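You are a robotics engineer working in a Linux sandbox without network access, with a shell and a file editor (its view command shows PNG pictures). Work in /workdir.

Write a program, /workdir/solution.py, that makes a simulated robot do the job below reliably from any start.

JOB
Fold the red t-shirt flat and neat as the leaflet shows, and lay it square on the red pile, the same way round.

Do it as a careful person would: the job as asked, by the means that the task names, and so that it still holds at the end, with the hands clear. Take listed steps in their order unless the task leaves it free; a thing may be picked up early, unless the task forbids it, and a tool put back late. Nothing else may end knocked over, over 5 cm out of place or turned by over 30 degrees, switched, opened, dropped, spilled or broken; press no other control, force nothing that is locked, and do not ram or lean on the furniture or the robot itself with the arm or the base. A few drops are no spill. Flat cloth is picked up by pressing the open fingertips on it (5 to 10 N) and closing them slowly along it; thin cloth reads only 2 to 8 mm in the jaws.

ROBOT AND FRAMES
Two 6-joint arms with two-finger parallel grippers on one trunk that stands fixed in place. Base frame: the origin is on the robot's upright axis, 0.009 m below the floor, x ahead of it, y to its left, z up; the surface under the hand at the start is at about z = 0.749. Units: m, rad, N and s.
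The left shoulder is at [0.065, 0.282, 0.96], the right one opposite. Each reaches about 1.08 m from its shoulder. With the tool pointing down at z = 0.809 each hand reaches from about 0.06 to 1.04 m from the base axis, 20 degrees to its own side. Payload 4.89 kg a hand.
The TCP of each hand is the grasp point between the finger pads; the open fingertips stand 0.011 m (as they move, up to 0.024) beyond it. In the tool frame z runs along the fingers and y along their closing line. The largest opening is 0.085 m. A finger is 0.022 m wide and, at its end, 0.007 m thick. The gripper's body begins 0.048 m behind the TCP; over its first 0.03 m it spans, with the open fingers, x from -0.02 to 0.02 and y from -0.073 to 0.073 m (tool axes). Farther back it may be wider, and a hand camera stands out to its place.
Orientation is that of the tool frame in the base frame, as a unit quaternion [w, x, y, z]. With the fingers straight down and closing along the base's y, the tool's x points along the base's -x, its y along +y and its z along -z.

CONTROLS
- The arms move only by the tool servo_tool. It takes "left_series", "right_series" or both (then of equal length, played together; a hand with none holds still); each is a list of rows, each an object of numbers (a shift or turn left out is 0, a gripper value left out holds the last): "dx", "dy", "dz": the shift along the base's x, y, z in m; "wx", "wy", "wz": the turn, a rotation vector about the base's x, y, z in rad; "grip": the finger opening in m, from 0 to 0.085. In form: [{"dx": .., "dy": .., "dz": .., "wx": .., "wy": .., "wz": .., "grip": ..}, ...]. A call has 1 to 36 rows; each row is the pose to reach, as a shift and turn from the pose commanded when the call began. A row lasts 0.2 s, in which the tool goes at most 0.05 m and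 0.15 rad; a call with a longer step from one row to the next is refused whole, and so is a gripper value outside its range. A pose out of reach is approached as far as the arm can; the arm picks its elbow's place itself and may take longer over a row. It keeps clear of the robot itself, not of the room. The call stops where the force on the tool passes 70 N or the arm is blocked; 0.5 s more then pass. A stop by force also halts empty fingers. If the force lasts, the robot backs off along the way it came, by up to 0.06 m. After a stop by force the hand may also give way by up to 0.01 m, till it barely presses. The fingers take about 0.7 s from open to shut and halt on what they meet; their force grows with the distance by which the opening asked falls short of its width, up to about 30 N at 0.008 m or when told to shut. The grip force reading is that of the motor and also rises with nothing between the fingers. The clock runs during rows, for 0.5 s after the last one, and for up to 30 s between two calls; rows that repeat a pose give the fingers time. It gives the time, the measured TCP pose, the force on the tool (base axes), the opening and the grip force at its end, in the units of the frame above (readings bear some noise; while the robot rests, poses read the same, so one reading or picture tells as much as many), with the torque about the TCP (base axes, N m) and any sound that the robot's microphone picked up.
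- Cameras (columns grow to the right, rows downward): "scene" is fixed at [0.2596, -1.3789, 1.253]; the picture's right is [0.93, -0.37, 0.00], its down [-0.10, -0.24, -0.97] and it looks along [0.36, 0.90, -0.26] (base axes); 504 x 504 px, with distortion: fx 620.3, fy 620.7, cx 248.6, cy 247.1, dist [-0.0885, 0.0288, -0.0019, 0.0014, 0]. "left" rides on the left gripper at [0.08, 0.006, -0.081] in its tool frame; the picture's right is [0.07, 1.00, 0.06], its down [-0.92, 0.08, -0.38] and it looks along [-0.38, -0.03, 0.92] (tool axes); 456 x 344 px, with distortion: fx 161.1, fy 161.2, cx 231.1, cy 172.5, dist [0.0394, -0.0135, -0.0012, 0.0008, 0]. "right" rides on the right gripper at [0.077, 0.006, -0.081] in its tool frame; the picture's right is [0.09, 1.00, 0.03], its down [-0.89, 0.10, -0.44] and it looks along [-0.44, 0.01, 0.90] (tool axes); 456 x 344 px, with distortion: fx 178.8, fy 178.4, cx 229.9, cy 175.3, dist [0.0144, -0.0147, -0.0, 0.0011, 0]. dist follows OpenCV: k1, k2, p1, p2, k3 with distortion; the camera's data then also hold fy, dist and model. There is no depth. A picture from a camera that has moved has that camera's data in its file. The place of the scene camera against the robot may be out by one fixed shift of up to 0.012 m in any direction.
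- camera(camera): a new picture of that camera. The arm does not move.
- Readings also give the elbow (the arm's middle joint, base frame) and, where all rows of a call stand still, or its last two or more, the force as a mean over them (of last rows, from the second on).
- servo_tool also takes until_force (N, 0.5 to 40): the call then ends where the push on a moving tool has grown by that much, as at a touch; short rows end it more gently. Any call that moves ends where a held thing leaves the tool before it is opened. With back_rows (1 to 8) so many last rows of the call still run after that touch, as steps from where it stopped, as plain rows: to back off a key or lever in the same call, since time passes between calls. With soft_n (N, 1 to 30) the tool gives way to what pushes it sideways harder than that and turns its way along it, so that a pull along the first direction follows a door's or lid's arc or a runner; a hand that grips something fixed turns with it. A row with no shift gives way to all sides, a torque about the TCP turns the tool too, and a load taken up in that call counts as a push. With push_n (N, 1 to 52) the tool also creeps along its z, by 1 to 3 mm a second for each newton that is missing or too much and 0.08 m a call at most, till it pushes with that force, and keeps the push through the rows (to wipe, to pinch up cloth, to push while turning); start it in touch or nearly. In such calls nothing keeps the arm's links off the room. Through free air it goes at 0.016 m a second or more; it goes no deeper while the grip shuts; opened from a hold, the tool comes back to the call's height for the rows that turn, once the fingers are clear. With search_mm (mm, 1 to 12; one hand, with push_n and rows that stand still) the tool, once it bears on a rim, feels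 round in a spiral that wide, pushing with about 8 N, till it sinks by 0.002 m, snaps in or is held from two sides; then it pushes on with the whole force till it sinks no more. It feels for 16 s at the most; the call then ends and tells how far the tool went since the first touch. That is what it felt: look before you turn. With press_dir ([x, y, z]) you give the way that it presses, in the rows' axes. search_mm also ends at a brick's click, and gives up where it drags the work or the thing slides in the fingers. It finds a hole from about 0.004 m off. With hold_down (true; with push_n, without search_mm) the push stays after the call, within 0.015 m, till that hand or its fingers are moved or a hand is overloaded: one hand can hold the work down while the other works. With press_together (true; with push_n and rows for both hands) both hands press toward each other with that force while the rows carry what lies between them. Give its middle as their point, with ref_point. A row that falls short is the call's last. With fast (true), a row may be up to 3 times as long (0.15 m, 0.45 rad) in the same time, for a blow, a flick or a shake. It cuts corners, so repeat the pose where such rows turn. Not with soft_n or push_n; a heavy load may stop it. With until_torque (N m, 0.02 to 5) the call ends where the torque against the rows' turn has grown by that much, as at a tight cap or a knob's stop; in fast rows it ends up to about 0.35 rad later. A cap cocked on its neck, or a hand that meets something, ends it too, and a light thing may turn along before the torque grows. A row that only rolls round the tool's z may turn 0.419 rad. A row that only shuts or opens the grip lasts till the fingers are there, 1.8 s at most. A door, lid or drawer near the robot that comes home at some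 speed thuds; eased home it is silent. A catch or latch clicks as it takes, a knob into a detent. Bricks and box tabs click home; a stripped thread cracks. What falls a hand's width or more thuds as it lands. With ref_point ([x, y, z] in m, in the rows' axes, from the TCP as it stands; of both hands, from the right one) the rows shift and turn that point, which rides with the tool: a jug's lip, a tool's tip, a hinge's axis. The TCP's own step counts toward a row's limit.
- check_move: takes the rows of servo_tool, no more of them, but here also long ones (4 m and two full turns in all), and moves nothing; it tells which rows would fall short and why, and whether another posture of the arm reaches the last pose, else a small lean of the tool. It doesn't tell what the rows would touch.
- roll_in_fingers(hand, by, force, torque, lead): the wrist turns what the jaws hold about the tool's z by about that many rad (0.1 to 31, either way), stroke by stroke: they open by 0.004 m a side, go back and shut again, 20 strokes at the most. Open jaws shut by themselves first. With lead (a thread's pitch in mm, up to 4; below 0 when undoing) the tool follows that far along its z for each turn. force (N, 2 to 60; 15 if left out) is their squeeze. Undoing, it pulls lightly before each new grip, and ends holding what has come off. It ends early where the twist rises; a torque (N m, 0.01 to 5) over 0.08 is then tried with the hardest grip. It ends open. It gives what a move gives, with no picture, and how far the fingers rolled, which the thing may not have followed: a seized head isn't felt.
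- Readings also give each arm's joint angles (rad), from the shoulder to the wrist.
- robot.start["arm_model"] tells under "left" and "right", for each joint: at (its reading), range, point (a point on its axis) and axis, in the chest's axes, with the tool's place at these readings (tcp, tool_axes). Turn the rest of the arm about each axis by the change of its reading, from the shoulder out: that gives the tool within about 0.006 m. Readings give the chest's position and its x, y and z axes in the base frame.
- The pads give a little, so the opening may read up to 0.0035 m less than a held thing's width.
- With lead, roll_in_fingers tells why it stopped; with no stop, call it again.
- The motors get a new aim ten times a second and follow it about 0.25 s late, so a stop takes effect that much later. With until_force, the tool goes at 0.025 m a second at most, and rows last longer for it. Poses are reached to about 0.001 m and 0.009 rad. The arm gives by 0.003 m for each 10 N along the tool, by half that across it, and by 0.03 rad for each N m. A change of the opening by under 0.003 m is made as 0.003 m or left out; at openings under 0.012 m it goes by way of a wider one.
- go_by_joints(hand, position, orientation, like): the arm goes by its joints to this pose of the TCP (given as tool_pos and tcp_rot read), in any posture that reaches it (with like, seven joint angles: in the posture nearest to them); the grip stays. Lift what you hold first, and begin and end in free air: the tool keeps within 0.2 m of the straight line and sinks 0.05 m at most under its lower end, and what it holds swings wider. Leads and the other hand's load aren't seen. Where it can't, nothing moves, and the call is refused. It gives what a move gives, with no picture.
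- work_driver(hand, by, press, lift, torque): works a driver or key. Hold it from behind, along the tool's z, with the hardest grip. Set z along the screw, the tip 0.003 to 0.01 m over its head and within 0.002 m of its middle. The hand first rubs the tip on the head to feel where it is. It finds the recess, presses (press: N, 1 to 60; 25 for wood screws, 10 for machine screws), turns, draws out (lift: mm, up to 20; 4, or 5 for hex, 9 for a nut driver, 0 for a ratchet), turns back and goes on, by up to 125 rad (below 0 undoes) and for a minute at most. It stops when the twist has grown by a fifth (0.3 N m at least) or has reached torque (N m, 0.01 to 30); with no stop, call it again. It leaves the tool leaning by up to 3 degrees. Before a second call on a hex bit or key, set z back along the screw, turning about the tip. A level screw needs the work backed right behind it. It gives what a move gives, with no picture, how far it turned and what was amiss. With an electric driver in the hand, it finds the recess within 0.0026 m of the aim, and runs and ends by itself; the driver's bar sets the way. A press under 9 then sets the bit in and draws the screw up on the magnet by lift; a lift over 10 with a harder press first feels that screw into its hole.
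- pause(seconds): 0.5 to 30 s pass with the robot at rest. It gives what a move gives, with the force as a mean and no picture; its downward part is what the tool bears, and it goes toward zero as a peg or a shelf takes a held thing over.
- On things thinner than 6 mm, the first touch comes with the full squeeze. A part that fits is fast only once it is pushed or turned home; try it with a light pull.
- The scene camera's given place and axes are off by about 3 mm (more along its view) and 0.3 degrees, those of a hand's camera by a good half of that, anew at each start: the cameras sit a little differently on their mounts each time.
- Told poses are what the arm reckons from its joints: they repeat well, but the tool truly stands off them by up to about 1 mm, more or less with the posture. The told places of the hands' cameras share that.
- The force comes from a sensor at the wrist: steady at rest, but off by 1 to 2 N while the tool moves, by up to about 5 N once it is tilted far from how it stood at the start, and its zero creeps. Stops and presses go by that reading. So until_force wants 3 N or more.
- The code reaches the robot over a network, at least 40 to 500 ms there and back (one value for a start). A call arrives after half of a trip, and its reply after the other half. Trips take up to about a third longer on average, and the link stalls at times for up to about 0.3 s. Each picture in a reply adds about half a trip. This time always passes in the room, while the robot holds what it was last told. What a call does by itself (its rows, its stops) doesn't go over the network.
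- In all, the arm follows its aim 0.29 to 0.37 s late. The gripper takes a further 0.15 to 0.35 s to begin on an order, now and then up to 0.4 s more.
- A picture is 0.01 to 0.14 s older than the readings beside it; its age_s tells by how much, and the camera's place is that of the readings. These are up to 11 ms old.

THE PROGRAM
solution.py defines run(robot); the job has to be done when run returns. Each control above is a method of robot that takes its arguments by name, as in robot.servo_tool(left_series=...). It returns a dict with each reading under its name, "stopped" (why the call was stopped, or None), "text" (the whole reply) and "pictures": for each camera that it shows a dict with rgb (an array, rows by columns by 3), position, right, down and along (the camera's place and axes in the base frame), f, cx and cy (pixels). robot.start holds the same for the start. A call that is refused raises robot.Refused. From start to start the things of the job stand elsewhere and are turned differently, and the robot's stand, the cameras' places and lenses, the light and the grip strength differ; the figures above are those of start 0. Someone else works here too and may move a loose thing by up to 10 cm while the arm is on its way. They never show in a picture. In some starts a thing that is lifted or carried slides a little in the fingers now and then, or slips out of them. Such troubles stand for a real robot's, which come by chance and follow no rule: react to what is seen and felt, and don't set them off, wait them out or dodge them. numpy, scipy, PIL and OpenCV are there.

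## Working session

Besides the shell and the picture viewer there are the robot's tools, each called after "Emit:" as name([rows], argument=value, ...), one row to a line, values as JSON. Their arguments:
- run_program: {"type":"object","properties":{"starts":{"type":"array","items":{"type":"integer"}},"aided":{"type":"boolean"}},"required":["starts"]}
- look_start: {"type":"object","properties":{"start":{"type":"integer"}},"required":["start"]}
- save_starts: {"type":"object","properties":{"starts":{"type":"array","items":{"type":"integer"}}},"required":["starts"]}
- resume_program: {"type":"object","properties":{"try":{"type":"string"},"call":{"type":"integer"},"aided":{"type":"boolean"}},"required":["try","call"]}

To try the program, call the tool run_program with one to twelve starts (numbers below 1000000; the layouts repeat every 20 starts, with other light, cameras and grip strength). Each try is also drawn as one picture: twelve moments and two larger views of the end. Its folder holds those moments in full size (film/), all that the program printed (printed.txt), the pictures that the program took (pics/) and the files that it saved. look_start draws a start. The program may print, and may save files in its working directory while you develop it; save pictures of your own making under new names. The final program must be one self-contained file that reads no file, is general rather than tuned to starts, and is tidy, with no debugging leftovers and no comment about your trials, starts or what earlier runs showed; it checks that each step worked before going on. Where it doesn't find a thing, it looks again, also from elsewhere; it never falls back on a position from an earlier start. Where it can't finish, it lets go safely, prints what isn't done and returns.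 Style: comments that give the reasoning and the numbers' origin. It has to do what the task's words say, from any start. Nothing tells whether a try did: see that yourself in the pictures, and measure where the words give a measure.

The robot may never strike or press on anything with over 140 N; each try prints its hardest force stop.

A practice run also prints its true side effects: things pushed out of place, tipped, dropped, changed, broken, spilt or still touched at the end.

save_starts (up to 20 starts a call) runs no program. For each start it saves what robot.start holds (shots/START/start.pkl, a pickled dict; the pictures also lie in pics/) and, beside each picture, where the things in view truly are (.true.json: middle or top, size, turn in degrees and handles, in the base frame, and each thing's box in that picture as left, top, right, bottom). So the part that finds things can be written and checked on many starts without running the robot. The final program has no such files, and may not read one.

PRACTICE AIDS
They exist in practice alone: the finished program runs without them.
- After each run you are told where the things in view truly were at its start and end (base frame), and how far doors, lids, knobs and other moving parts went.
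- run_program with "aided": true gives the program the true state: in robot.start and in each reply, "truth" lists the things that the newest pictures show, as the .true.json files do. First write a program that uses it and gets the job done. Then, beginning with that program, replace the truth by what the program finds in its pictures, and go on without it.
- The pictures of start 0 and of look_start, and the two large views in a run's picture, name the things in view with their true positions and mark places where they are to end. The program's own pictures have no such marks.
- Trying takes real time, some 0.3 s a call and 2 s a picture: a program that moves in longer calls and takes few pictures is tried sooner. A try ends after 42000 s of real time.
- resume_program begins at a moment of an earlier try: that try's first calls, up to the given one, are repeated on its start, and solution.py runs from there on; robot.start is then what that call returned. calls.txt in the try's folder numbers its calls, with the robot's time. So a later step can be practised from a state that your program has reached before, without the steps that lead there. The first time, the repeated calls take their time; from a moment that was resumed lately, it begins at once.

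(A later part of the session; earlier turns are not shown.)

```bash
cd /workdir && wc -l solution.py src/* && awk 'length>120{print FILENAME": "FNR": "$0}' src/*.py | cut -c1-260
```

```text
  2179 solution.py
    94 src/a_head.py
   246 src/b_vision.py
    66 src/base0.py
   586 src/c_arms.py
   156 src/d_shirt.py
    46 src/dev.py
    11 src/e1.py
    11 src/e2.py
    81 src/e3.py
     8 src/e4.py
   177 src/e_scout.py
   178 src/f_moves.py
   742 src/g_job.py
    16 src/x1.py
    53 src/x2.py
    18 src/x3.py
    40 src/x4.py
    32 src/x5.py
    22 src/x6.py
    38 src/x7.py
  4800 total
src/base0.py: 25:         print(f"[{time.time()-s.t0:6.1f} t={r['time']}] {tag}", *[f"{h[0]}:{r[h+'_tool_pos']} F{r[h+'_ft_force']} w{r[h+'_width']} g{r[h+'_finger_force']}" for h in ('left','right')], r['stopped'], flush=True)
src/base0.py: 59:         return s.play({h: [(s.p[h]+(p-s.p[h])*k/n, Rot.from_rotvec(w*k/n).as_matrix()@s.R[h], grip) for k in range(1,n+1)] for h,(p,w,grip) in G.items()}, tag, **kw)
src/base0.py: 65:                 if t['name']=='red t-shirt': s.truth = t; print('   truth', c, t['own_corners'], t['neck'], t['top_z'], t['lies_open'])
src/dev.py: 12:         s.r = robot; s.start = robot.start; s.Refused = robot.Refused; s.n = 0; s.t0 = time.time(); s.truth = None; s.all = []; s.t = 0
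src/dev.py: 30:             log(f"#{s.n} [{time.time()-s.t0:.0f} t={r['time']} +{r['time']-s.t:.1f}] {names[0]}", *[f"{h[0]}:{np.round(r[h+'_tool_pos'],3).tolist()} F{r[h+'_ft_force']} w{r[h+'_width']} g{r[h+'_finger_force']}".replace(', ', ' ') for h in HANDS
src/e3.py: 17:                 n=max(n,int(np.ceil(np.linalg.norm(p-cur[h][0])/step)),int(np.ceil(np.linalg.norm(w)/(0.4 if kw.get('fast') else 0.14))))
src/e3.py: 20:                 out[h]+=[(cur[h][0]+(p-cur[h][0])*k/n,Rot.from_rotvec(w*k/n).as_matrix()@cur[h][1],g) for k in range(1,n+1)]
src/e3.py: 25:         s.path('above',[({h:([*p[:2],max(z+0.1,s.p[h][2]-0.1)],R,w) for h,(p,R) in spec.items()},0.12,2),({h:([*p[:2],z+0.05],R,w) for h,(p,R) in spec.items()},0.1,2),({h:([*p[:2],z+ext(w)+(0.003 if push else 0.0)],) for h,(p,R) in spec.items()}
src/e3.py: 55:         if fling: A.path('fling',[(P(0.40,zt+H,20),0.06,1),(P(x0,zt+H,35),0.14,1),(P(x0-0.2,zt+H-0.3,15),0.13,1),(P(x1+0.05,zt+0.07,0),0.08,1),(P(x1,zt+0.035,0),0.03,1)],fast=True)
src/e3.py: 56:         else: A.path('lay',[(P(x0,zt+H,35 if x0>.6 else 10),0.045,1),(P(x1-0.05*np.sign(x1-x0),zt+0.10,0 if x1<.6 else 20),0.045,1),(P(x1,zt+0.035,0 if x1<.6 else 20),0.03,1)])
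src/e3.py: 58:         A.path('up',[({h:(A.p[h]+[0,0,0.1],) for h in A.p},0.05,1),({'left':([0.55,yc+0.15,zt+0.35],pose_R(),.085),'right':([0.55,yc-0.2,zt+0.35],pose_R(),.085)},0.12,1)],fast=True)
src/e3.py: 63:         A.path('lift',[({'left':(A.p['left']+[0,0,0.05],)},0.03,1),({'left':([0.55,0.0,zt+0.72],pose_R(0,40,-40))},0.09,1),({},1,3)],fast=True)
src/e3.py: 65:         A.path('rope',[({'left':([0.55,0.45,zt+0.33],pose_R()),'right':([0.5,-0.08,zt+0.2],pose_R())},0.07,1)],fast=True)
src/e3.py: 69:         A.path('lift2',[({'right':(A.p['right']+[0,0,0.05],)},0.03,1),({'left':([0.65,yc+0.26,zt+0.45],pose_R(-ya,15,0)),'right':([0.65,yc-0.26,zt+0.45],pose_R(ya,15,0))},0.09,1)],fast=True)
src/e3.py: 75:         A.path('drag',[({'left':(A.p['left']+[0,0,0.04],)},0.03,1),({'left':([0.52,0.42,zt+0.12],),'right':([0.5,-0.1,zt+0.2],pose_R())},0.06,1)],fast=True)
src/e3.py: 79:         A.path('lift2',[({'right':(A.p['right']+[0,-0.04,0.03],)},0.03,1),({'left':([0.55,yc+0.21,zt+0.55],pose_R(-ya,20,0)),'right':([0.55,yc-0.21,zt+0.55],pose_R(ya,20,0))},0.09,1)],fast=True)
src/e4.py: 5:     A.move('a',left=([0.62,0.05,1.0],pose_R(0,15,180)),right=([0.55,-0.55,1.02],pose_R(0,15,180))); A.look('left','right')
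src/e_scout.py: 123:         return Sight(grid, mask, printed, room.table), grid.xy[ndimage.binary_dilation(mask, iterations=4) & (count == 0)]
src/g_job.py: 371:                 cost, plan, frame = min((cost, plan, frame), choose(self.places_around(frame)), key=lambda best: best[0])
src/x1.py: 4:     log('z',room.z,room.pile_height,'table',room.table.centre,room.table.angle,'leaf',room.leaflet.centre,np.degrees(room.leaflet.angle),'pile',room.pile.centre,np.degrees(room.pile.angle),room.pile.size,scout.pile_print.mean(0))
src/x1.py: 7:     pickle.dump((room.z,[(f.centre,f.angle,f.size) for f in (room.table,room.leaflet,room.pile)],sight.rim,sight.corners(),sight.printed,robot.truth),open('sight.pkl','wb'))
src/x2.py: 8:         if name == 'fetch' and r: log('>> SLID', F.centre, np.degrees(F.angle).round(), self.shirt.frame.centre, np.degrees(self.shirt.frame.angle).round())
src/x2.py: 11: for _n in ('shake_out','hang_from_one_hand','fetch','lay_by_hem','fold_side','fold_hem','put_on_pile','put_down','trail','take_off_pile','push_home'): _trace(_n)
src/x2.py: 14:     frame, misfit = _fit(self, outline, *a); log('fit', np.ptp(outline, axis=0), round(misfit, 3), frame.centre, round(np.degrees(frame.angle), 1)); return frame, misfit
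src/x2.py: 18:     plan = _tp(self, sight); P = np.array(list(plan.values())); inw = P[::-1, :, :2] - P[:, :, :2]; inw /= np.linalg.norm(inw, axis=-1, keepdims=True)
src/x2.py: 19:     log('toe', round(self.planner.plan(self.transfer_tracks(sight))[0], 1), np.degrees(dot(P[..., 4:], inw)).round().astype(int).tolist()); return plan
src/x2.py: 25:     if s: pickle.dump((self.room.z, s.rim, s.pizza, r.truth), open(f'pk/{r.n:03d}.sight', 'wb')); log('sight', r.n, s.centre, round(s.area, 4))
src/x2.py: 42:     log('pile', self.hands.robot.n, r.pile.centre, round(np.degrees(r.pile.angle), 1), r.pile.size, round(r.pile_height, 4), [(t['centre'], t['yaw'] + 90) for t in self.hands.robot.all if t['name'].startswith('folded')])
src/x2.py: 43:     if not os.path.exists('room.pkl'): pickle.dump(dict(z=r.z, table=f(r.table), leaflet=f(r.leaflet), pile=f(r.pile), pile_height=r.pile_height, heap=(self.shirt_at, 0)), open('room.pkl', 'wb'))
src/x4.py: 19:             c = np.array([rng.uniform(.3, .9), rng.uniform(-.5, .35)]); z = rng.choice([.76, .8, 1., 1.25]); d = heading(np.pi / 2 + rng.uniform(-1.5, 1.5))
src/x4.py: 27:             h = 'left'; a = rng.uniform(-1.45, .2); z = rng.choice([.76, .83, 1.05, 1.25]); P = rp(A[h].base[:2] + .6 * heading(a), z, h)
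src/x4.py: 29:                 P[4:] = rng.uniform(0, 1.4) * heading(a + rng.uniform(-.7, .7)); R = P + np.outer(np.arange(0, .6, .003), np.r_[heading(a), 0, 0, 0, 0])
src/x4.py: 32:                 P = rp(np.array([.5, rng.uniform(-.3, .4)]), z, h); R = {h: P - np.outer(np.arange(31) * .013, [1, 0, 0, 0, 0, 0])}
src/x5.py: 4:     r.z = R0['z']; r.table = Frame(*R0['table'], TABLE_SIZE); r.leaflet = Frame(*R0['leaflet'], LEAFLET_SIZE); r.pile = Frame(*R0['pile'], (.26, .24))
src/x5.py: 8:         return np.r_[xy, z, angle_of(out) + rng.uniform(-2.2, 2.2), rng.uniform(0, .8) * heading(rng.uniform(0, 7)) + toward * rng.uniform(0, .6)]
src/x5.py: 10:         c = np.array([rng.uniform(.3, .8), rng.uniform(-.55, .35)]); z = rng.choice([.88, .88, 1.05, 1.25]); d = heading(np.pi / 2 + rng.uniform(-1.7, 1.7))
src/x5.py: 16:         if any((sh[h][1][k:e] > 0).any() or (sh[h][2][k:e] < 0).any() or (r.gap(sh[h][0][k:e]) < .02).any() or sh[h][0][k:e, :, 2].min() < .87 for h in HANDS): continue
src/x6.py: 10:     r.z = R['z']; r.table = Frame(*R['table'], TABLE_SIZE); r.leaflet = Frame(*R['leaflet'], LEAFLET_SIZE); r.pile = Frame(*((PILE[:2], np.radians(PILE[2])) if PILE else R['pile']), (.228, .208)); r.pile_height = R['pile_height']
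src/x6.py: 11:     job.scout.shirt_at = np.array(FRAME[:2]); job.shirt.frame = Frame(FRAME[:2], np.radians(FRAME[2])); job.shirt.laid_by = 'hem'; job.shirt.hem_lays = 1
```

```bash
cd /workdir && cat src/g_job.py
```

```text
# ---------------------------------------------------------------- handling cloth

HELD_WIDTH = 0.001             # empty jaws read 0; the task gives 2 mm at least for cloth
WHOLE_CREASE = 0.005           # all eight layers read 6 to 8 mm in the jaws, four about 4 mm
BRISK = 0.08                   # m a row, for lifting
DOWN = [0, 0, -1]


class Fingers:
    """Pressing, pinching and letting go."""

    def __init__(self, hands, scout):
        self.hands, self.scout, self.room = hands, scout, hands.room

    def holding(self):
        return [hand for hand in HANDS if HELD_WIDTH < self.hands.width(hand) < 0.028]

    def touching_height(self, pose, opening, thickness):
        """A pose's height when the higher finger meets the cloth or the lower one the table."""
        tool_x, tool_y, tool_z = np.abs(rotation_of(pose)[2])
        return (self.room.z + max(thickness - tool_y * opening / 2, tool_y * (opening / 2 + 0.007))
                + 0.011 * tool_x - tip_rise(opening) * tool_z)

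    def press(self, sight, plan, opening, thickness, force):
        """Set the open fingertips on the cloth, after a last look that it has not been moved."""
        hands = self.hands
        poses = {hand: track[0].copy() for hand, track in plan.items()}
        _, above = self.scout.planner.plan([[raised(pose, HOVER)] for pose in poses.values()],
                                           pressed=(), orders=[tuple(plan)], held=True)
        hands.go({hand: track[0] for hand, track in above.items()}, opening, plan)
        if sight:
            self.scout.check_unmoved(sight, poses)
        unloaded = {hand: hands.force(hand)[2] for hand in poses}
        for pose in poses.values():
            pose[2] = self.touching_height(pose, opening, thickness) - 0.001
        hands.follow({hand: [raised(pose, 0.025), pose] for hand, pose in poses.items()}, [ROW_SHIFT, 0.013])
        for rows in (3, 3, 5, 8, 12, 20):
            if all(hands.force(hand)[2] - unloaded[hand] > 2.5 for hand in poses):
                return
            hands.play({hand: np.array([hands.pose[hand]] * rows) for hand in poses}, push_n=force, press_dir=DOWN)
        raise Setback('the fingertips met nothing')

    def pinch(self, sight, plan, layers, opening=PINCH_OPENING):
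        """Take the cloth's edge at the start of each hand's track.

        One finger presses on the cloth and stays there while the other, just clear of the
        table, sweeps the edge up against it. So the rest of the shirt does not move. With no
        sight of an edge, both fingers close on the spot between them.
        """
        hands = self.hands
        sweeps = dict.fromkeys(plan, np.zeros(6))
        for hand, track in plan.items() if sight else ():
            closing = rotation_of(track[0])[:, 1]
            inward = np.sign(np.diff(sight.depth(track[0][:2] + np.outer((-0.02, 0.02), closing[:2]))))
            sweeps[hand] = np.r_[inward * closing * opening / 2, 0, 0, 0]
        self.press(sight, plan, opening, layers * LAYER, PRESS_N)
        # The fingers lag the arm by about a row.
        shut, moved = np.array([[0, 0, 1, 2, 3, 4, 5, 5], [0, 0, 0, 1, 2, 3, 4, 5]]) / 5
        hands.play({hand: hands.pose[hand] + np.outer(moved, sweeps[hand]) for hand in plan},
                   opening * (1 - shut), push_n=PRESS_N, press_dir=DOWN)
        self.check_hold(plan)

    def slide(self, sight, plan, thickness, force):
        """Press on something with the fingers wide apart and take it along the tracks."""
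        hands = self.hands
        self.press(sight, plan, WIDE_OPEN, thickness, force)
        level = {}
        for hand, track in plan.items():
            heights = np.array([self.touching_height(pose, WIDE_OPEN, thickness) for pose in track])
            level[hand] = np.c_[track[:, :2], hands.pose[hand][2] + heights - heights[0], track[:, 3:]][1:]
        hands.follow(level, 0.02, push_n=force, press_dir=DOWN)

    def check_hold(self, plan):
        if set(self.holding()) != set(plan):
            raise Setback('a hand has no cloth in it')

    def let_go(self, holders, opening=0.03):
        """Open at least that far and draw the fingers back along themselves, then up, as far as there is room."""
        hands = self.hands
        tracks = hands.within_reach({hand: [hands.pose[hand], *withdrawn(hands.pose[hand])] for hand in holders})
        rows = hands.blend(tracks, [ROW_SHIFT, 0.023, ROW_SHIFT])
        gaps = hands.clearance(rows)
        roomy = np.minimum.accumulate(gaps) > min(gaps[0], 0) - 0.005
        hands.play(hands.eased({hand: poses[roomy] for hand, poses in rows.items()}),
                   np.clip(max(map(hands.width, holders)), opening, WIDE_OPEN))


def stages_of(plan, first, last=None):
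    return {hand: track[first:last] for hand, track in plan.items()}


class Shirt:
    """What is remembered about the shirt from one look to the next."""

    def __init__(self):
        self.frame = UNMOVED       # where it was last laid
        self.laid_by = None        # 'tips' or 'hem'
        self.folds = 0             # made since then
        self.hem_lays = 0          # since it was last shaken or lay smooth
        self.slides = 0            # since it was last lifted
        self.setbacks = 0          # in a row


class Skill:
    """A part of the job. All parts share the robot and what is known of the room and the shirt."""

    def __init__(self, fingers, shirt):
        self.fingers, self.shirt, self.scout = fingers, shirt, fingers.scout
        self.hands, self.room, self.planner = fingers.hands, fingers.room, fingers.scout.planner


# ---------------------------------------------------------------- sliding the shirt within reach

SLIDE_COST = 6.0               # what it is worth not to have to shift the shirt or the pile
LONGEST_PUSH = 0.22            # flat cloth buckles when 0.27 m of it are pushed ahead of the fingers


class Slider(Skill):
    """The skill that the others build on: where a step is out of reach, the shirt is slid first."""

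    def slide_way(self, outline, goal, share):
        """Five frames that take the shirt this share of the way to a goal, swerving as little as
        keeps it on the table and off the other things; or None."""
        pivot, frames = outline.mean(0), [UNMOVED]
        swerves = np.array(sorted(square(0.06, 0.01), key=np.linalg.norm))
        for part in np.linspace(0, share, 5)[1:]:
            spots = pivot + part * (goal.world(pivot) - pivot) + swerves
            frames.extend(self.room.places(outline, [part * goal.angle], spots)[0][:1])
        return frames if len(frames) == 5 else None

    def slide_plan(self, outline, frames):
        """How to press on a shirt so that it follows these frames without buckling, or None."""
        room, planner, rim = self.room, self.planner, outline[::8]
        settings = dict(pressed=range(len(frames)))
        closings = np.radians([90, 45, 135, 0])
        if np.linalg.norm(rim - rim.mean(0), axis=1).max() < 0.18:
            return planner.best([(0, 0, closing) for closing in closings],
                                lambda closing: [slide_track(frames, room.z, rim.mean(0), closing)], **settings)[1]
        spots = rim.mean(0) + square(0.28, 0.04)
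        spots = spots[[cv2.pointPolygonTest(rim.astype(np.float32), tuple(spot), True) > 0.05 for spot in spots]]
        if len(spots) < 2:
            return None
        tracks = np.array([[slide_track(frames, room.z, spot, closing) for closing in closings] for spot in spots])
        left, right = (planner.alone(hand, tracks, **settings) for hand in HANDS)
        # For each spot and bit of the rim: how far that is pushed ahead of it, or borne along beside it.
        way = angle_of((frames[3].world(rim) - frames[1].world(rim)).T) - frames[2].angle
        ahead, aside = (dot(rim - spots[:, None], heading(angle).T) for angle in (way, way + np.pi / 2))
        burdens = np.maximum(ahead, 0.7 * np.abs(aside))
        options = []
        for k, j in itertools.permutations(range(len(spots)), 2):
            burden, crossed = np.minimum(burdens[k], burdens[j]).max(), (spots[j] - spots[k]) @ frames[2].axes[:, 1]
            if burden < LONGEST_PUSH and np.linalg.norm(spots[k] - spots[j]) > 0.15:
                options.append((left[k].min() + right[j].min(), 40 * burden + 5 * crossed,
                                [tracks[k, left[k].argmin()], tracks[j, right[j].argmin()]]))
        return planner.best(options, lambda pair: pair, tries=4, **settings)[1]

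    def slide_goals(self, outline, step, worth=IMPOSSIBLE, **settings):
        """Moves of the shirt after which a step costs less than `worth`, the move included; best first."""
        room, planner, pivot = self.room, self.planner, outline.mean(0)
        # An open shirt wrinkles when it is turned; creases stiffen a folded one.
        limpness = 12 if cv2.contourArea(outline.astype(np.float32)) > 0.62 * SHIRT_AREA else 2.5
        goals = {}
        for turn in np.radians(sorted(range(-168, 181, 12), key=abs)):
            if limpness * abs(turn) > (min(goals.values()) if len(goals) > 2 else worth):
                break
            places, costs = room.places(outline, [turn])
            costs += [limpness * abs(turn) + 8 * np.linalg.norm(at.world(pivot) - pivot) for at in places]
            places, costs = places[costs < worth], costs[costs < worth]
            cost, _, place = planner.best(zip(planner.step_costs(places, step, **settings), costs, places),
                                          lambda place: step(place, room.z), tries=5, **settings)
            if cost < min(worth, IMPOSSIBLE):
                goals[place] = cost
        return sorted(goals, key=goals.get)

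    def fetch(self, sight, step, state=None, pile=None, **settings):
        """Slide the shirt as far toward a good place for a step as the hands can go with it; False if
        there is none. `state` says how far it is folded, and `pile` where the pile is going to stand."""
        shirt = self.shirt
        if not state and shirt.slides > 3:
            return False       # a crumpled shirt may only be bunching up under the fingers
        outline = shirt.frame.world(folded_outline(*state)) if state else sight.rim
        with self.room.imagine(pile=pile or self.room.pile):
            goals = self.slide_goals(outline, step, **settings)
        for some in (goals[:3], goals[3:]):
            for share, goal in itertools.product((1, 0.6, 0.35, 0.2), some):
                frames = self.slide_way(outline, goal, share)
                plan = frames and self.slide_plan(outline, frames)
                if plan:
                    self.fingers.slide(sight, plan, LAYER * min(2 * SHIRT_AREA / sight.area, 8), 5)
                    self.scout.shirt_at = frames[-1].world(outline.mean(0))
                    shirt.frame = Frame(frames[-1].world(shirt.frame.centre), shirt.frame.angle + frames[-1].angle)
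                    shirt.slides += 1
                    return True
        return False


# ---------------------------------------------------------------- spreading it face down

SHAKEN_OUTLINE = resample(np.array([(-TOP, 0.29), (TOP - 0.05, HALF_WIDTH), (TOP - 0.05, -HALF_WIDTH), (-TOP, -0.29)]))
WELL_LAID = 0.026              # a smooth shirt's outline fits within 22 mm
ASKEW = (0, 0.4, -0.4)         # how far a corner may be pinched off its best line, in rad


class Spreader(Slider):
    """Shakes the heap out till the hem shows, and lays the shirt down by that."""

    def tips(self, sight):
        """Pairs of places to take a crumpled shirt by, best first: sharp corners far apart.

        A corner beside the print is part of the chest, not of a cuff or the hem. What hung
        lowest in the last shake is a true end of the shirt, and taking it brings a new shape.
        Chance has a say, so that a choice that has failed is not made for ever.
        """
        found = []
        for k, angle, inward in sight.corners(148):
            on_chest = (np.linalg.norm(sight.pizza - sight.rim[k], axis=1) < 0.058).sum() > 20
            found.append((sight.rim[k] + corner_bite(angle) * inward, inward, 0.05 * angle + 0.1 * on_chest))
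        pairs = [[np.array(part) for part in zip(*pair)] for pair in itertools.combinations(found, 2)]

        def dislike(pair):
            spots, _, flaws = pair
            novelty = self.hands.chance.uniform(0, 0.1 * self.shirt.setbacks)
            if self.shirt.laid_by == 'tips':
                novelty += 2 * self.shirt.frame.local(spots)[:, 0].max() + self.hands.chance.uniform(0, 0.06)
            return flaws.sum() - np.linalg.norm(spots[0] - spots[1]) - novelty

        return [pair[:2] for pair in sorted(pairs, key=dislike)]

    def lift(self, sight, plan, layers, frame, by):
        """Pinch the shirt and carry it to where it hangs free, ready to be laid out in a frame."""
        self.fingers.pinch(sight, plan, layers)
        self.shirt.frame, self.shirt.laid_by, self.shirt.folds, self.shirt.slides = frame, by, 0, 0
        self.scout.shirt_at = frame.centre
        self.hands.follow(stages_of(plan, 1, 5), [0.02, BRISK, BRISK, BRISK])
        self.fingers.check_hold(plan)

    def shaking_places(self):
        """Options for laying down a shirt that hangs from two tips: a frame, and how far the hands may part."""
        room, planner = self.room, self.planner
        frames, further = room.places(SHAKEN_OUTLINE, room.headings(15))
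        # Where the table is too short for the widest hold, a slacker one still opens the heap.
        holds = WIDEST_HOLD * np.array([1, 0.8])
        rough = np.transpose([planner.step_costs(frames, functools.partial(lay_tracks, span=hold), pressed=())
                              for hold in holds])
        frames, further, rough = (part[rough.min(1) < IMPOSSIBLE] for part in (frames, further, rough))
        # What trails some 0.3 m behind the hands is to be taken next.
        further += np.minimum(20, planner.step_costs(frames, lambda frame, z: take_tracks(
            frame, z, [(0.08, 0.17), (0.08, -0.17)], [(-1, 0)] * 2)))
        # It should also hang over the table, in case it slips, and have room to turn out wide.
        outposts = [(-0.1, 0.3), (-0.1, -0.3), (TOP + 0.06, 0)]
        further += [20 * np.maximum(0.08 - room.free(frame.world(outposts)), 0).sum()
                    + 2 * abs(frame.axes[1] @ unit(frame.centre)) for frame in frames]
        return [(rough[k, j], further[k] + 100 * (WIDEST_HOLD - hold), frame, hold)
                for (k, frame), (j, hold) in itertools.product(enumerate(frames), enumerate(holds))]

    def shake_out(self, sight):
        """Take two tips, pull the cloth taut between them and lay it down again."""
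        hands, planner, z = self.hands, self.planner, self.room.z
        places = self.shaking_places()
        for rank, (spots, inward) in enumerate(self.tips(sight)[:6]):
            take = take_tracks(UNMOVED, z, spots, inward)
            if planner.plan(take, turns=ASKEW)[0] > IMPOSSIBLE:
< truncated lines 265-444 >
..., _, step in sorted(options)):
            return
        if cost >= IMPOSSIBLE:
            raise GiveUp('a side of the shirt cannot be brought within reach')
        self.fold(sight, plan, 2)

    def fold_hem(self, sight):
        frame, z = self.shirt.frame, self.room.z
        hangs = self.room.table.outside(frame.world([(-TOP, crease(-TOP)), (-TOP, -crease(-TOP))])).max() > 0
        tracks = hem_tracks(frame, z, None if hangs else sight, 7)
        cost, plan = self.planner.plan(tracks)
        if cost < IMPOSSIBLE:
            self.fold(sight, plan, 4)
        elif not self.fetch(sight, going_with(tracks), SIDES_IN):
            raise GiveUp('the hem cannot be brought within reach')


# ---------------------------------------------------------------- laying it on the pile

TOE_IN = np.radians(15)
PILE_SIZE = (0.244, 0.215)     # round its widest parts
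SQUARE, NEAT = 0.025, 0.015    # the task's limits for the shirt's place, and for what sticks out
IN_PLACE = 0.044               # the task allows 5 cm; the cameras may err by the rest
PUSH_OPENING = 0.075           # wide, so that the pile turns square to the two fingertips
DRAWING = dict(pressed=range(3), turns=(0, 0.7, -0.7))


class Stacker(Slider):
    """Turns the folded shirt over onto the pile. A pile that only one hand reaches is drawn
    nearer for that, and afterwards pushed back."""

    def __init__(self, fingers, shirt):
        super().__init__(fingers, shirt)
        self.home = None           # where the pile belongs, once it has been drawn nearer
        self.astray = np.inf       # how far from there it was last seen

    def transfer_tracks(self, lifts):
        span = np.linalg.norm((lifts[0][-1] - lifts[1][-1])[:2])
        return joined(lifts, pile_tracks(self.room.pile, self.room.z + self.room.pile_height, span))

    def transfer_plan(self, lifts):
        """Fingers that swing apart while they hold the crease work the inner flaps out of the
        fold. So they turn toward each other after the pinch, and keep that lean if they can."""
        tracks = self.transfer_tracks(lifts)
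        plain = self.planner.demand(tracks)
        inward = tracks[::-1, :, :2] - tracks[:, :, :2]
        inward /= np.linalg.norm(inward, axis=-1, keepdims=True)
        gained = TOE_IN * (np.arange(tracks.shape[1]) > 0)
        needed = dot(np.array(list(plain.values()))[..., 4:], inward) - gained
        # Stages 6 and 7 lie over the pile's far edge, where an arm may have to lean in order to reach.
        at_pinch = np.maximum(needed[:, 0], needed[:, 6:8].max(1) - np.radians(5))
        tracks[..., 4:] += (at_pinch[:, None] + gained)[..., None] * inward
        cost, plan = self.planner.plan(tracks)
        return plan if cost < IMPOSSIBLE else plain

    def put_on_pile(self, sight):
        """True once the shirt is on the pile; False if it had to be slid first."""
        hands, room = self.hands, self.room
        self.scout.measure_pile(sight)
        stand = self.pile_stand()
        lifts = lift_tracks(self.shirt.frame, room.z, sight)
        with room.imagine(pile=stand):
            cost = self.planner.plan(self.transfer_tracks(lifts))[0]
        cost += IMPOSSIBLE * (stand.outside(sight.rim).min() < 0.005)
        worth, lifts_in = cost - SLIDE_COST, going_with(lifts)
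        if worth > SLIDE_COST / 2 and self.fetch(sight, lambda moved, z: self.transfer_tracks(lifts_in(moved, z)),
                                                 HALVED, stand, worth=worth):
            return False
        if cost > IMPOSSIBLE:
            raise GiveUp('the folded shirt cannot be brought within reach')
        if stand is not room.pile:
            self.draw_pile(stand, sight)
        plan = self.transfer_plan(lifts)
        self.fingers.pinch(sight, plan, 4, CREASE_OPENING)      # eight loose layers press down to four
        hands.settle()
        # A crease that reads thin time after time is thin; the check on the pile then has the last word.
        if min(map(hands.width, plan)) < WHOLE_CREASE and self.shirt.setbacks < 2:
            raise Setback('a hand has missed some layers of the crease')
        self.shirt.laid_by = None
        hands.follow(stages_of(plan, 1, 3))
        self.fingers.check_hold(plan)
        hands.follow(stages_of(plan, 3), [ROW_SHIFT] * 4 + [0.035] * 3 + [0.02])
        self.fingers.let_go(plan)
        return True

    def drawing_tracks(self, goal):
        room, pile = self.room, self.room.pile
        frames = [Frame(spot, pile.angle) for spot in np.linspace(pile.centre, goal.centre, 3)]
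        return [slide_track(frames, room.z + room.pile_height)]

    def draw_pile(self, goal, sight=None):
        """Press on the bare pile and slide it to another place."""
        room = self.room
        plan = self.planner.demand(self.drawing_tracks(goal), **DRAWING)
        self.home = self.home or room.pile
        self.fingers.slide(None, plan, room.pile_height, 10)
        room.pile = goal
        self.scout.measure_pile(sight)

    def pile_stand(self):
        """Where the pile should stand so that both hands reach over it: where it is, if that will do."""
        room, planner, pile = self.room, self.planner, self.room.pile
        top = room.z + room.pile_height
        staying = planner.plan(pile_tracks(pile, top), pressed=())[0]
        if staying < SLIDE_COST:
            return pile
        rim = resample(pile.corners())[::10]
        goals = [Frame(pile.centre + shift, pile.angle, pile.size)
                 for shift in square(0.44, 0.02)
                 if room.table.outside(rim + shift).max() < -0.02
                 and all(room.leaflet.outside(rim + share * shift).min() > 0.03 * share for share in (1, 0.7, 0.4))]
        costs = planner.step_costs(goals, lambda goal, z: pile_tracks(goal, top), pressed=())
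        effort = np.array([2 + 20 * np.linalg.norm(goal.centre - pile.centre) for goal in goals])
        options = [(planner.plan(pile_tracks(goals[k], top), pressed=())[0] + effort[k], goals[k])
                   for k in np.argsort(costs + effort)[:60]]
        options = [(0, cost + 300 * self.left_over(goal), goal) for cost, goal in options if cost < IMPOSSIBLE]
        cost, _, goal = planner.best(options, self.drawing_tracks, **DRAWING)
        if min(cost, staying) >= IMPOSSIBLE:
            raise GiveUp('the pile is out of reach for two hands')
        return goal if cost < staying else pile

    def next_push(self, pile, home):
        """The plan that pushes the pile toward its home, square to one side, and where it then stands; or None."""
        room = self.room
        missing = -home.local(pile.centre)
        for axis in np.argsort(-np.abs(missing)):
            way, by = np.sign(missing[axis]) * home.axes[axis], min(abs(missing[axis]), 0.15)
            if by < 0.016:
                break
            goal = Frame(pile.centre + by * way, home.angle, pile.size)
            # The fingers slant, which keeps the gripper off the shirt on top. Their tips meet the
            # second shirt from below, well above the table, so they may set out from beyond its rim.
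            # The flanks lie 1 cm within the footprint, which goes round the shoulders.
            side = pile.centre - (home.size / 2 - (0, 0.01))[axis] * way
            track = [pose_at(side + along * way, room.z + height, left_of(way), LET_GO_LEAN * way)
                     for along, height in ((-0.045, HOVER), (-0.045, 0.016), (by, 0.016))]
            wider = Frame(room.table.centre, room.table.angle, room.table.size + 0.2)
            with room.imagine(pile=goal, berth=0, table=wider):
                cost, plan = self.planner.plan([track], pressed=(1, 2))
            if cost < IMPOSSIBLE:
                return plan, goal
        return None

    def left_over(self, stand):
        """How far from its home the pile would end, if it were pushed back from a stand."""
        home = self.home or self.room.pile
        with self.room.imagine(pile_height=self.room.pile_height + FOLDED_HEIGHT):
            while push := self.next_push(stand, home):
                stand = push[1]
        return np.linalg.norm(stand.centre - home.centre)

    def push_home(self):
        """Give the pile the next push that it needs. True if it needs none, or is in place and gains no more."""
        hands, room = self.hands, self.room
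        self.scout.measure_pile()
        before, self.astray = self.astray, np.linalg.norm(room.pile.centre - self.home.centre)
        enough = IN_PLACE / 2 if self.astray < before - 0.005 else IN_PLACE
        push = self.astray > enough and self.next_push(room.pile, self.home)
        if not push:
            if self.astray > IN_PLACE:
                raise GiveUp('no hand reaches the side that has to be pushed')
            return True
        plan, goal = push
        hands.go({hand: track[0] for hand, track in plan.items()}, PUSH_OPENING, plan)
        hands.follow(stages_of(plan, 1), [0.03, 0.012])
        room.pile = goal
        self.fingers.let_go(plan, WIDE_OPEN)
        return False

    def lies_neatly(self):
        """Whether the shirt on the pile shows its print in the middle and upright, and nothing juts out."""
        bare = self.room.pile
        try:
            pile, pizza = self.scout.sight_pile()
            jut = Frame((0, 0), 0, PILE_SIZE).outside(self.scout.silhouette()).max()
        except Setback:
            return False
        along, across = np.abs(bare.local(pizza.mean(0)) - bare.local(self.scout.pile_print.mean(0)))
        print(f'On the pile: the print is {across * 1000:.0f} mm off the middle, '
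              f'the cloth juts out by {max(jut, 0) * 1000:.0f} mm.')
        # The print also shifts along with the last crease, which leaves the edges where they belong.
        return (across < SQUARE and along < SQUARE + 0.008 and jut < NEAT
                and abs(wrap(pile.angle - bare.angle)) < np.radians(10))

    def take_off_pile(self):
        """Lift the shirt off the pile again by its middle. Gives the hand that holds it."""
        room = self.room
        track = [pose_at(room.pile.centre, room.z + room.pile_height + up, room.pile.axes[1]) for up in (0, 0.3)]
        plan = self.planner.demand([track], turns=(0, 0.8, -0.8))
        self.fingers.pinch(None, plan, room.pile_height / LAYER, CREASE_OPENING)
        self.hands.follow(stages_of(plan, 1))
        return next(iter(plan))


# ---------------------------------------------------------------- the whole job

MOST_STEPS = 60                # six steps do it if nothing goes wrong
MOST_SETBACKS = 10             # in a row


class Job:
    def __init__(self, robot):
        self.room, self.shirt = Room(), Shirt()
        self.hands = Hands(robot, self.room)
        self.scout = Scout(self.hands, Planner(self.hands.arms, self.room))
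        self.fingers = Fingers(self.hands, self.scout)
        self.spreader, self.folder, self.stacker = (
            skill(self.fingers, self.shirt) for skill in (Spreader, Folder, Stacker))

    def step(self):
        """Look at the shirt and do what it needs next. True once it lies neatly on the pile."""
        shirt = self.shirt
        if self.scout.pile_print is None:
            self.scout.survey()
        sight = self.scout.sight_shirt()
        if not sight:
            if self.scout.feel_pile() < self.room.pile_height + LAYER:
                raise GiveUp('the shirt is neither on the table nor on the pile')
            return self.accept_or_take_back()
        state = self.folder.recognise(sight)
        if shirt.setbacks > 4:
            self.spreader.shake_out(sight)
        elif not state or state != HALVED and sight.shows_front(shirt.frame.axes[0]):
            # What two lays by the hem have not straightened is twisted, and a third would not help.
            hem = sight.hem() if shirt.hem_lays < 2 + bool(state) else None
            if hem is None:
                self.spreader.shake_out(sight)
            else:
                self.spreader.lay_by_hem(sight, hem)
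        elif state == HALVED:
            return self.stacker.put_on_pile(sight) and self.accept_or_take_back()
        elif state == SIDES_IN:
            self.folder.fold_hem(sight)
        else:
            self.folder.fold_side(sight, state)
        return False

    def accept_or_take_back(self):
        """True if the shirt lies neatly on the pile; if not, it goes back onto the table."""
        height = self.room.pile_height + FOLDED_HEIGHT
        with self.room.imagine(pile_height=height):
            holder = None if self.stacker.lies_neatly() else self.stacker.take_off_pile()
        if not holder:
            self.room.pile_height = height
            return True
        self.spreader.trail(holder)
        if self.stacker.home:
            self.stacker.draw_pile(self.stacker.home)       # spreading the shirt needs that room
        return False

    def put_down(self):
        """Lay whatever is still held on the free part of the table and let go of it."""
        hands, room = self.hands, self.room
        high = [hand for hand in self.fingers.holding()
                if hands.pose[hand][2] > room.z + 0.06 or room.free(hands.pose[hand]) < 0]
        keeper = max(high, key=hands.width, default=None)
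        engaged = [hand for hand in HANDS if hand != keeper
                   and (hand in self.fingers.holding() or hands.pose[hand][2] < room.z + 0.03)]
        if engaged:
            with contextlib.suppress(Setback):      # once open, they get away with the next move
                self.fingers.let_go(engaged)
        if keeper:
            self.spreader.trail(keeper)
        return True

    def rest(self):
        self.hands.go({hand: self.hands.home(hand) for hand in HANDS}, WIDE_OPEN)
        return True

    def persist(self, what, step):
        """Repeat a step till it reports its end, freeing the hands after each setback. False if it never does."""
        shirt, why = self.shirt, 'it took too many steps'
        shirt.setbacks = 0
        for _ in range(MOST_STEPS):
            try:
                if shirt.setbacks:
                    self.put_down()
                if step():
                    return True
                shirt.setbacks = 0
            except (Setback, GiveUp) as trouble:
                shirt.setbacks += 1
                if isinstance(trouble, GiveUp) or shirt.setbacks > MOST_SETBACKS:
                    why = trouble
                    break
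                print('Trying again:', trouble)
        print(f'Not done: {what} ({why}).')
        return False


def run(robot):
    job = Job(robot)
    if job.persist('folding the shirt and laying it on the pile', job.step):
        print('The shirt lies folded on the pile.')
    else:
        job.persist('laying down what was held', job.put_down)
    if job.stacker.home:
        job.persist('putting the pile back', job.stacker.push_home)
    job.persist('taking the hands away', job.rest)
```

```bash
cd /workdir && sed -n 262,446p src/g_job.py
```

```text
        for rank, (spots, inward) in enumerate(self.tips(sight)[:6]):
            take = take_tracks(UNMOVED, z, spots, inward)
            if planner.plan(take, turns=ASKEW)[0] > IMPOSSIBLE:
                if rank == 0 and self.fetch(sight, going_with(take)):
                    return
                continue
            span, line = max(np.linalg.norm(spots[0] - spots[1]) - 0.02, 0.33), angle_of(spots[0] - spots[1])
            options = [(rough, further + 0.5 * abs(wrap(frame.angle + order * np.pi / 2 - line)),
                        (frame, take[::order], min(span, hold), hold))
                       for rough, further, frame, hold in places for order in (1, -1)]
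            _, plan, option = planner.best(options, lambda option: shake_tracks(z, *option), turns=ASKEW)
            if plan:
                break
        else:
            return self.hang_from_one_hand(sight)
        self.shirt.hem_lays = 0
        self.lift(sight, plan, 3, option[0], 'tips')
        hands.follow(stages_of(plan, 5, 6), 0.005, until_force=4)
        # The cloth takes about 130 N a metre, so 24 mm less leaves 1 N of pull.
        span = np.linalg.norm((hands.pose['left'] - hands.pose['right'])[:2]) - 0.024
        tracks = np.array(lay_tracks(self.shirt.frame, z, span))
        tracks[..., 3] = [track[5:9, 3] for track in plan.values()]
        hands.follow(planner.demand(tracks, pressed=(), orders=[tuple(plan)], held=True))
        self.fingers.let_go(plan)

    def hang_from_one_hand(self, sight):
        """For a shirt that two hands cannot take."""
        options = [(0, angle, ([sight.rim[k] + corner_bite(angle) * inward], [inward]))
                   for k, angle, inward in sight.corners(170)]
        plan = self.planner.best(options, lambda corner: take_tracks(UNMOVED, self.room.z, *corner), turns=ASKEW)[1]
        if not plan:
            raise GiveUp('the shirt is out of reach')
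        self.fingers.pinch(sight, plan, 3)
        self.trail(*plan)

    def trail(self, hand):
        """Lay a shirt that hangs from one hand down at length, where both its ends can be taken."""
        room, planner = self.room, self.planner
        frames, further = room.places(resample(Frame((0, 0), 0, (0.64, 0.24)).corners()), room.headings(30))
        further += np.minimum(20, planner.step_costs(frames, lambda frame, z: take_tracks(
            frame, z, [(TOP, 0), (-TOP, 0)], [(-1, 0), (1, 0)])))
        _, plan, frame = planner.best([(0, cost, frame) for cost, frame in zip(further, frames)],
                                      lambda frame: lay_tracks(frame, room.z, 0)[:1],
                                      tries=100, pressed=(), orders=[(hand,)])
        if not plan:
            raise GiveUp('there is no place within reach to lay the shirt down')
        self.shirt.laid_by, self.shirt.hem_lays, self.shirt.slides = None, 0, 0
        self.scout.shirt_at = frame.centre
        self.hands.go({hand: plan[hand][0]}, None, plan)
        self.hands.follow(stages_of(plan, 1))
        self.fingers.let_go(plan)

    def folding_places(self, angles, spots=None):
        """Options for laying the shirt by its hem, with what the steps that follow would cost there."""
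        room, planner = self.room, self.planner
        frames, narrow = room.places(OUTLINE, angles, spots)
        rough = planner.step_costs(frames, lay_tracks, pressed=())
        frames, narrow, rough = (part[rough < IMPOSSIBLE] for part in (frames, narrow, rough))
        # With the collar pointing the pile's way, the arms would cross in turning the shirt over.
        narrow += [SLIDE_COST * (frame.axes[0] @ room.pile.axes[0] > 0.15) for frame in frames]
        # A shirt that sets out hanging over the pile brushes it, which tucks the sleeves under.
        hanging = [(TOP + 0.08, across) for across in (-0.2, 0, 0.2)]
        narrow += [10 * (room.pile.outside(frame.world(hanging)).min() < 0) for frame in frames]
        steps = [(functools.partial(side_tracks, side=side), side_skews(side)) for side in (1, -1)]
        steps += [(hem_tracks, {}), (lift_tracks, {})]
        # A step that is out of reach costs a slide, which suits the shirt less while it lies open.
        most = SLIDE_COST * np.array([4, 4, 1, 1])
        costs = np.transpose([planner.step_costs(frames, step, **how) for step, how in steps]).clip(max=most)
        # The rough costs ignore the other arm, so the promising places are planned in full.
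        best = np.inf
        for k in np.argsort(rough + narrow + costs.sum(1)):
            if rough[k] + narrow[k] + costs[k].sum() < best + 1.5:
                rough[k] = planner.plan(lay_tracks(frames[k], room.z), pressed=())[0]
                planned = [planner.plan(step(frames[k], room.z), **how)[0] for step, how in steps]
                costs[k] = np.minimum(planned, most)
                best = min(best, rough[k] + narrow[k] + costs[k].sum())
        return list(zip(rough, narrow + costs.sum(1), frames))

    def places_around(self, frame):
        """Options between those of the coarse search. In a tight corner a centimetre can save a slide."""
        return self.folding_places(frame.angle + np.radians(np.arange(-10, 11, 5)),
                                   frame.world(OUTLINE.mean(0) + square(0.06, 0.012)))

    def lay_by_hem(self, sight, hem):
        """Take the hem's corners, let the shirt hang and lay it face down."""
        planner, z = self.planner, self.room.z
        lying = Frame(hem.mean(0), angle_of(hem[1] - hem[0]) + np.pi / 2)
        up, left = lying.axes
        spots = np.array([within_edges(sight, corner + BITE * (up - side * left), side * left, -up)
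                          for corner, side in zip(hem, (1, -1))])
        # A shake leaves the collar end flopped over on top. If that shows no print, it covers the front.
        flopped = self.shirt.laid_by == 'tips' and lying.local(sight.rim)[:, 0].max() < 0.74 * LENGTH
        way = -1 if sight.shows_front(up) or flopped and len(sight.pizza) < SPECK else 1

        def tracks(frame, moved=UNMOVED):
            return joined(take_tracks(moved, z, spots, FROM_HEM @ lying.axes),
                          lay_tracks(frame, z, closing=way * FROM_HEM)[::way], 2)

        def choose(options):
            return planner.best([(rough, further + 1 - way * up @ frame.axes[0], frame)
                                 for rough, further, frame in options], tracks, **HEM_SKEWS)

        angles, places = self.room.headings(15), []
        handy = way * up @ heading(angles) > -0.3
        for some in (angles[handy], angles[~handy]):
            found = self.folding_places(some)
            places += found
            cost, plan, frame = choose(found)
            if plan and cost > 3 * SLIDE_COST:
                cost, plan, frame = min((cost, plan, frame), choose(self.places_around(frame)), key=lambda best: best[0])
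            if plan:
                self.shirt.hem_lays += 1
                self.lift(sight, plan, 2, frame, 'hem')
                self.hands.follow(stages_of(plan, 5))
                self.fingers.let_go(plan)
                return
        # A shirt that happens to lie flat and face down can be folded where it is.
        frame, misfit = sight.fit(OUTLINE, Frame(lying.world((TOP, 0)), lying.angle))
        if way > 0 and misfit < WELL_LAID:
            self.shirt.frame, self.shirt.laid_by = frame, 'hem'
            return
        frame = planner.best(places, lambda frame: lay_tracks(frame, z), pressed=())[2]
        if not frame:
            raise GiveUp('too little of the table is within reach to spread the shirt')
        if not self.fetch(sight, lambda moved, z: tracks(frame, moved), **HEM_SKEWS):
            self.shake_out(sight)


# ---------------------------------------------------------------- folding it

# How far the shirt is folded: which sides are in, and whether the hem is up.
FLAT, SIDES_IN, HALVED = ((), False), ((1, -1), False), ((1, -1), True)
STATES = (FLAT, ((1,), False), ((-1,), False), SIDES_IN, HALVED)


class Folder(Slider):
    """The leaflet's three folds."""

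    def recognise(self, sight):
        """How far the shirt is folded, or None if it is not in order.

        A twisted shirt does not fit within 50 mm. A flat one that is neither twisted nor well
        laid is worth laying once more, unless it had to be slid: it would be again.
        """
        shirt = self.shirt
        fits = [(0.035, 1, None, shirt.frame)]
        for state in STATES if shirt.laid_by == 'hem' else ():
            outline = folded_outline(*state)
            if 0.8 - OVERHANG < sight.area / cv2.contourArea(outline.astype(np.float32)) < 1.25:
                frame, misfit = sight.fit(outline, shirt.frame)
                # A side that hangs over the table's rim looks like a folded one, so the folds made count too.
                expected = misfit < 0.035 and len(state[0]) + state[1] == shirt.folds
                fits.append((misfit - 0.01 * expected, misfit, state, frame))
        _, misfit, state, shirt.frame = min(fits, key=lambda fit: fit[0])
        if misfit < WELL_LAID:
            shirt.hem_lays = 0
        return None if state == FLAT and misfit > WELL_LAID and shirt.hem_lays < 2 and not shirt.slides else state

    def fold(self, sight, plan, layers):
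        self.fingers.pinch(sight, plan, layers)
        try:
            self.hands.follow(stages_of(plan, 1), 0.035)
            self.fingers.check_hold(plan)
        except Setback:
            # Taking back what is still held leaves the shirt as it lay.
            self.hands.follow({hand: track[1::-1] for hand, track in plan.items()}, 0.035)
            raise
        self.shirt.folds += 1
        self.fingers.let_go(plan)

    def fold_side(self, sight, state):
        """Fold in the side that is easier to reach, or slide the shirt if that makes one much easier."""
        room, frame, (done, _) = self.room, self.shirt.frame, state
        options = []
        for side in {1, -1} - set(done):
            # A corner that hangs over the table's rim can neither be measured nor pinched.
            hangs = room.table.outside(frame.world(HALF_OUTLINE[:3] * [1, side])).max() > 0
            tracks = side_tracks(frame, room.z, side, None if hangs else sight, 7, bool(done))
            cost, plan = self.planner.plan(tracks, **side_skews(side))
            options.append((min(cost + IMPOSSIBLE * hangs, IMPOSSIBLE), side, plan, going_with(tracks)))
        cost, _, plan, _ = min(options)
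        worth = cost - SLIDE_COST * (2 + self.shirt.slides)
        if any(self.fetch(sight, step, state, worth=worth, **side_skews(side)) for _, side, _, step in sorted(options)):
            return
        if cost >= IMPOSSIBLE:
```

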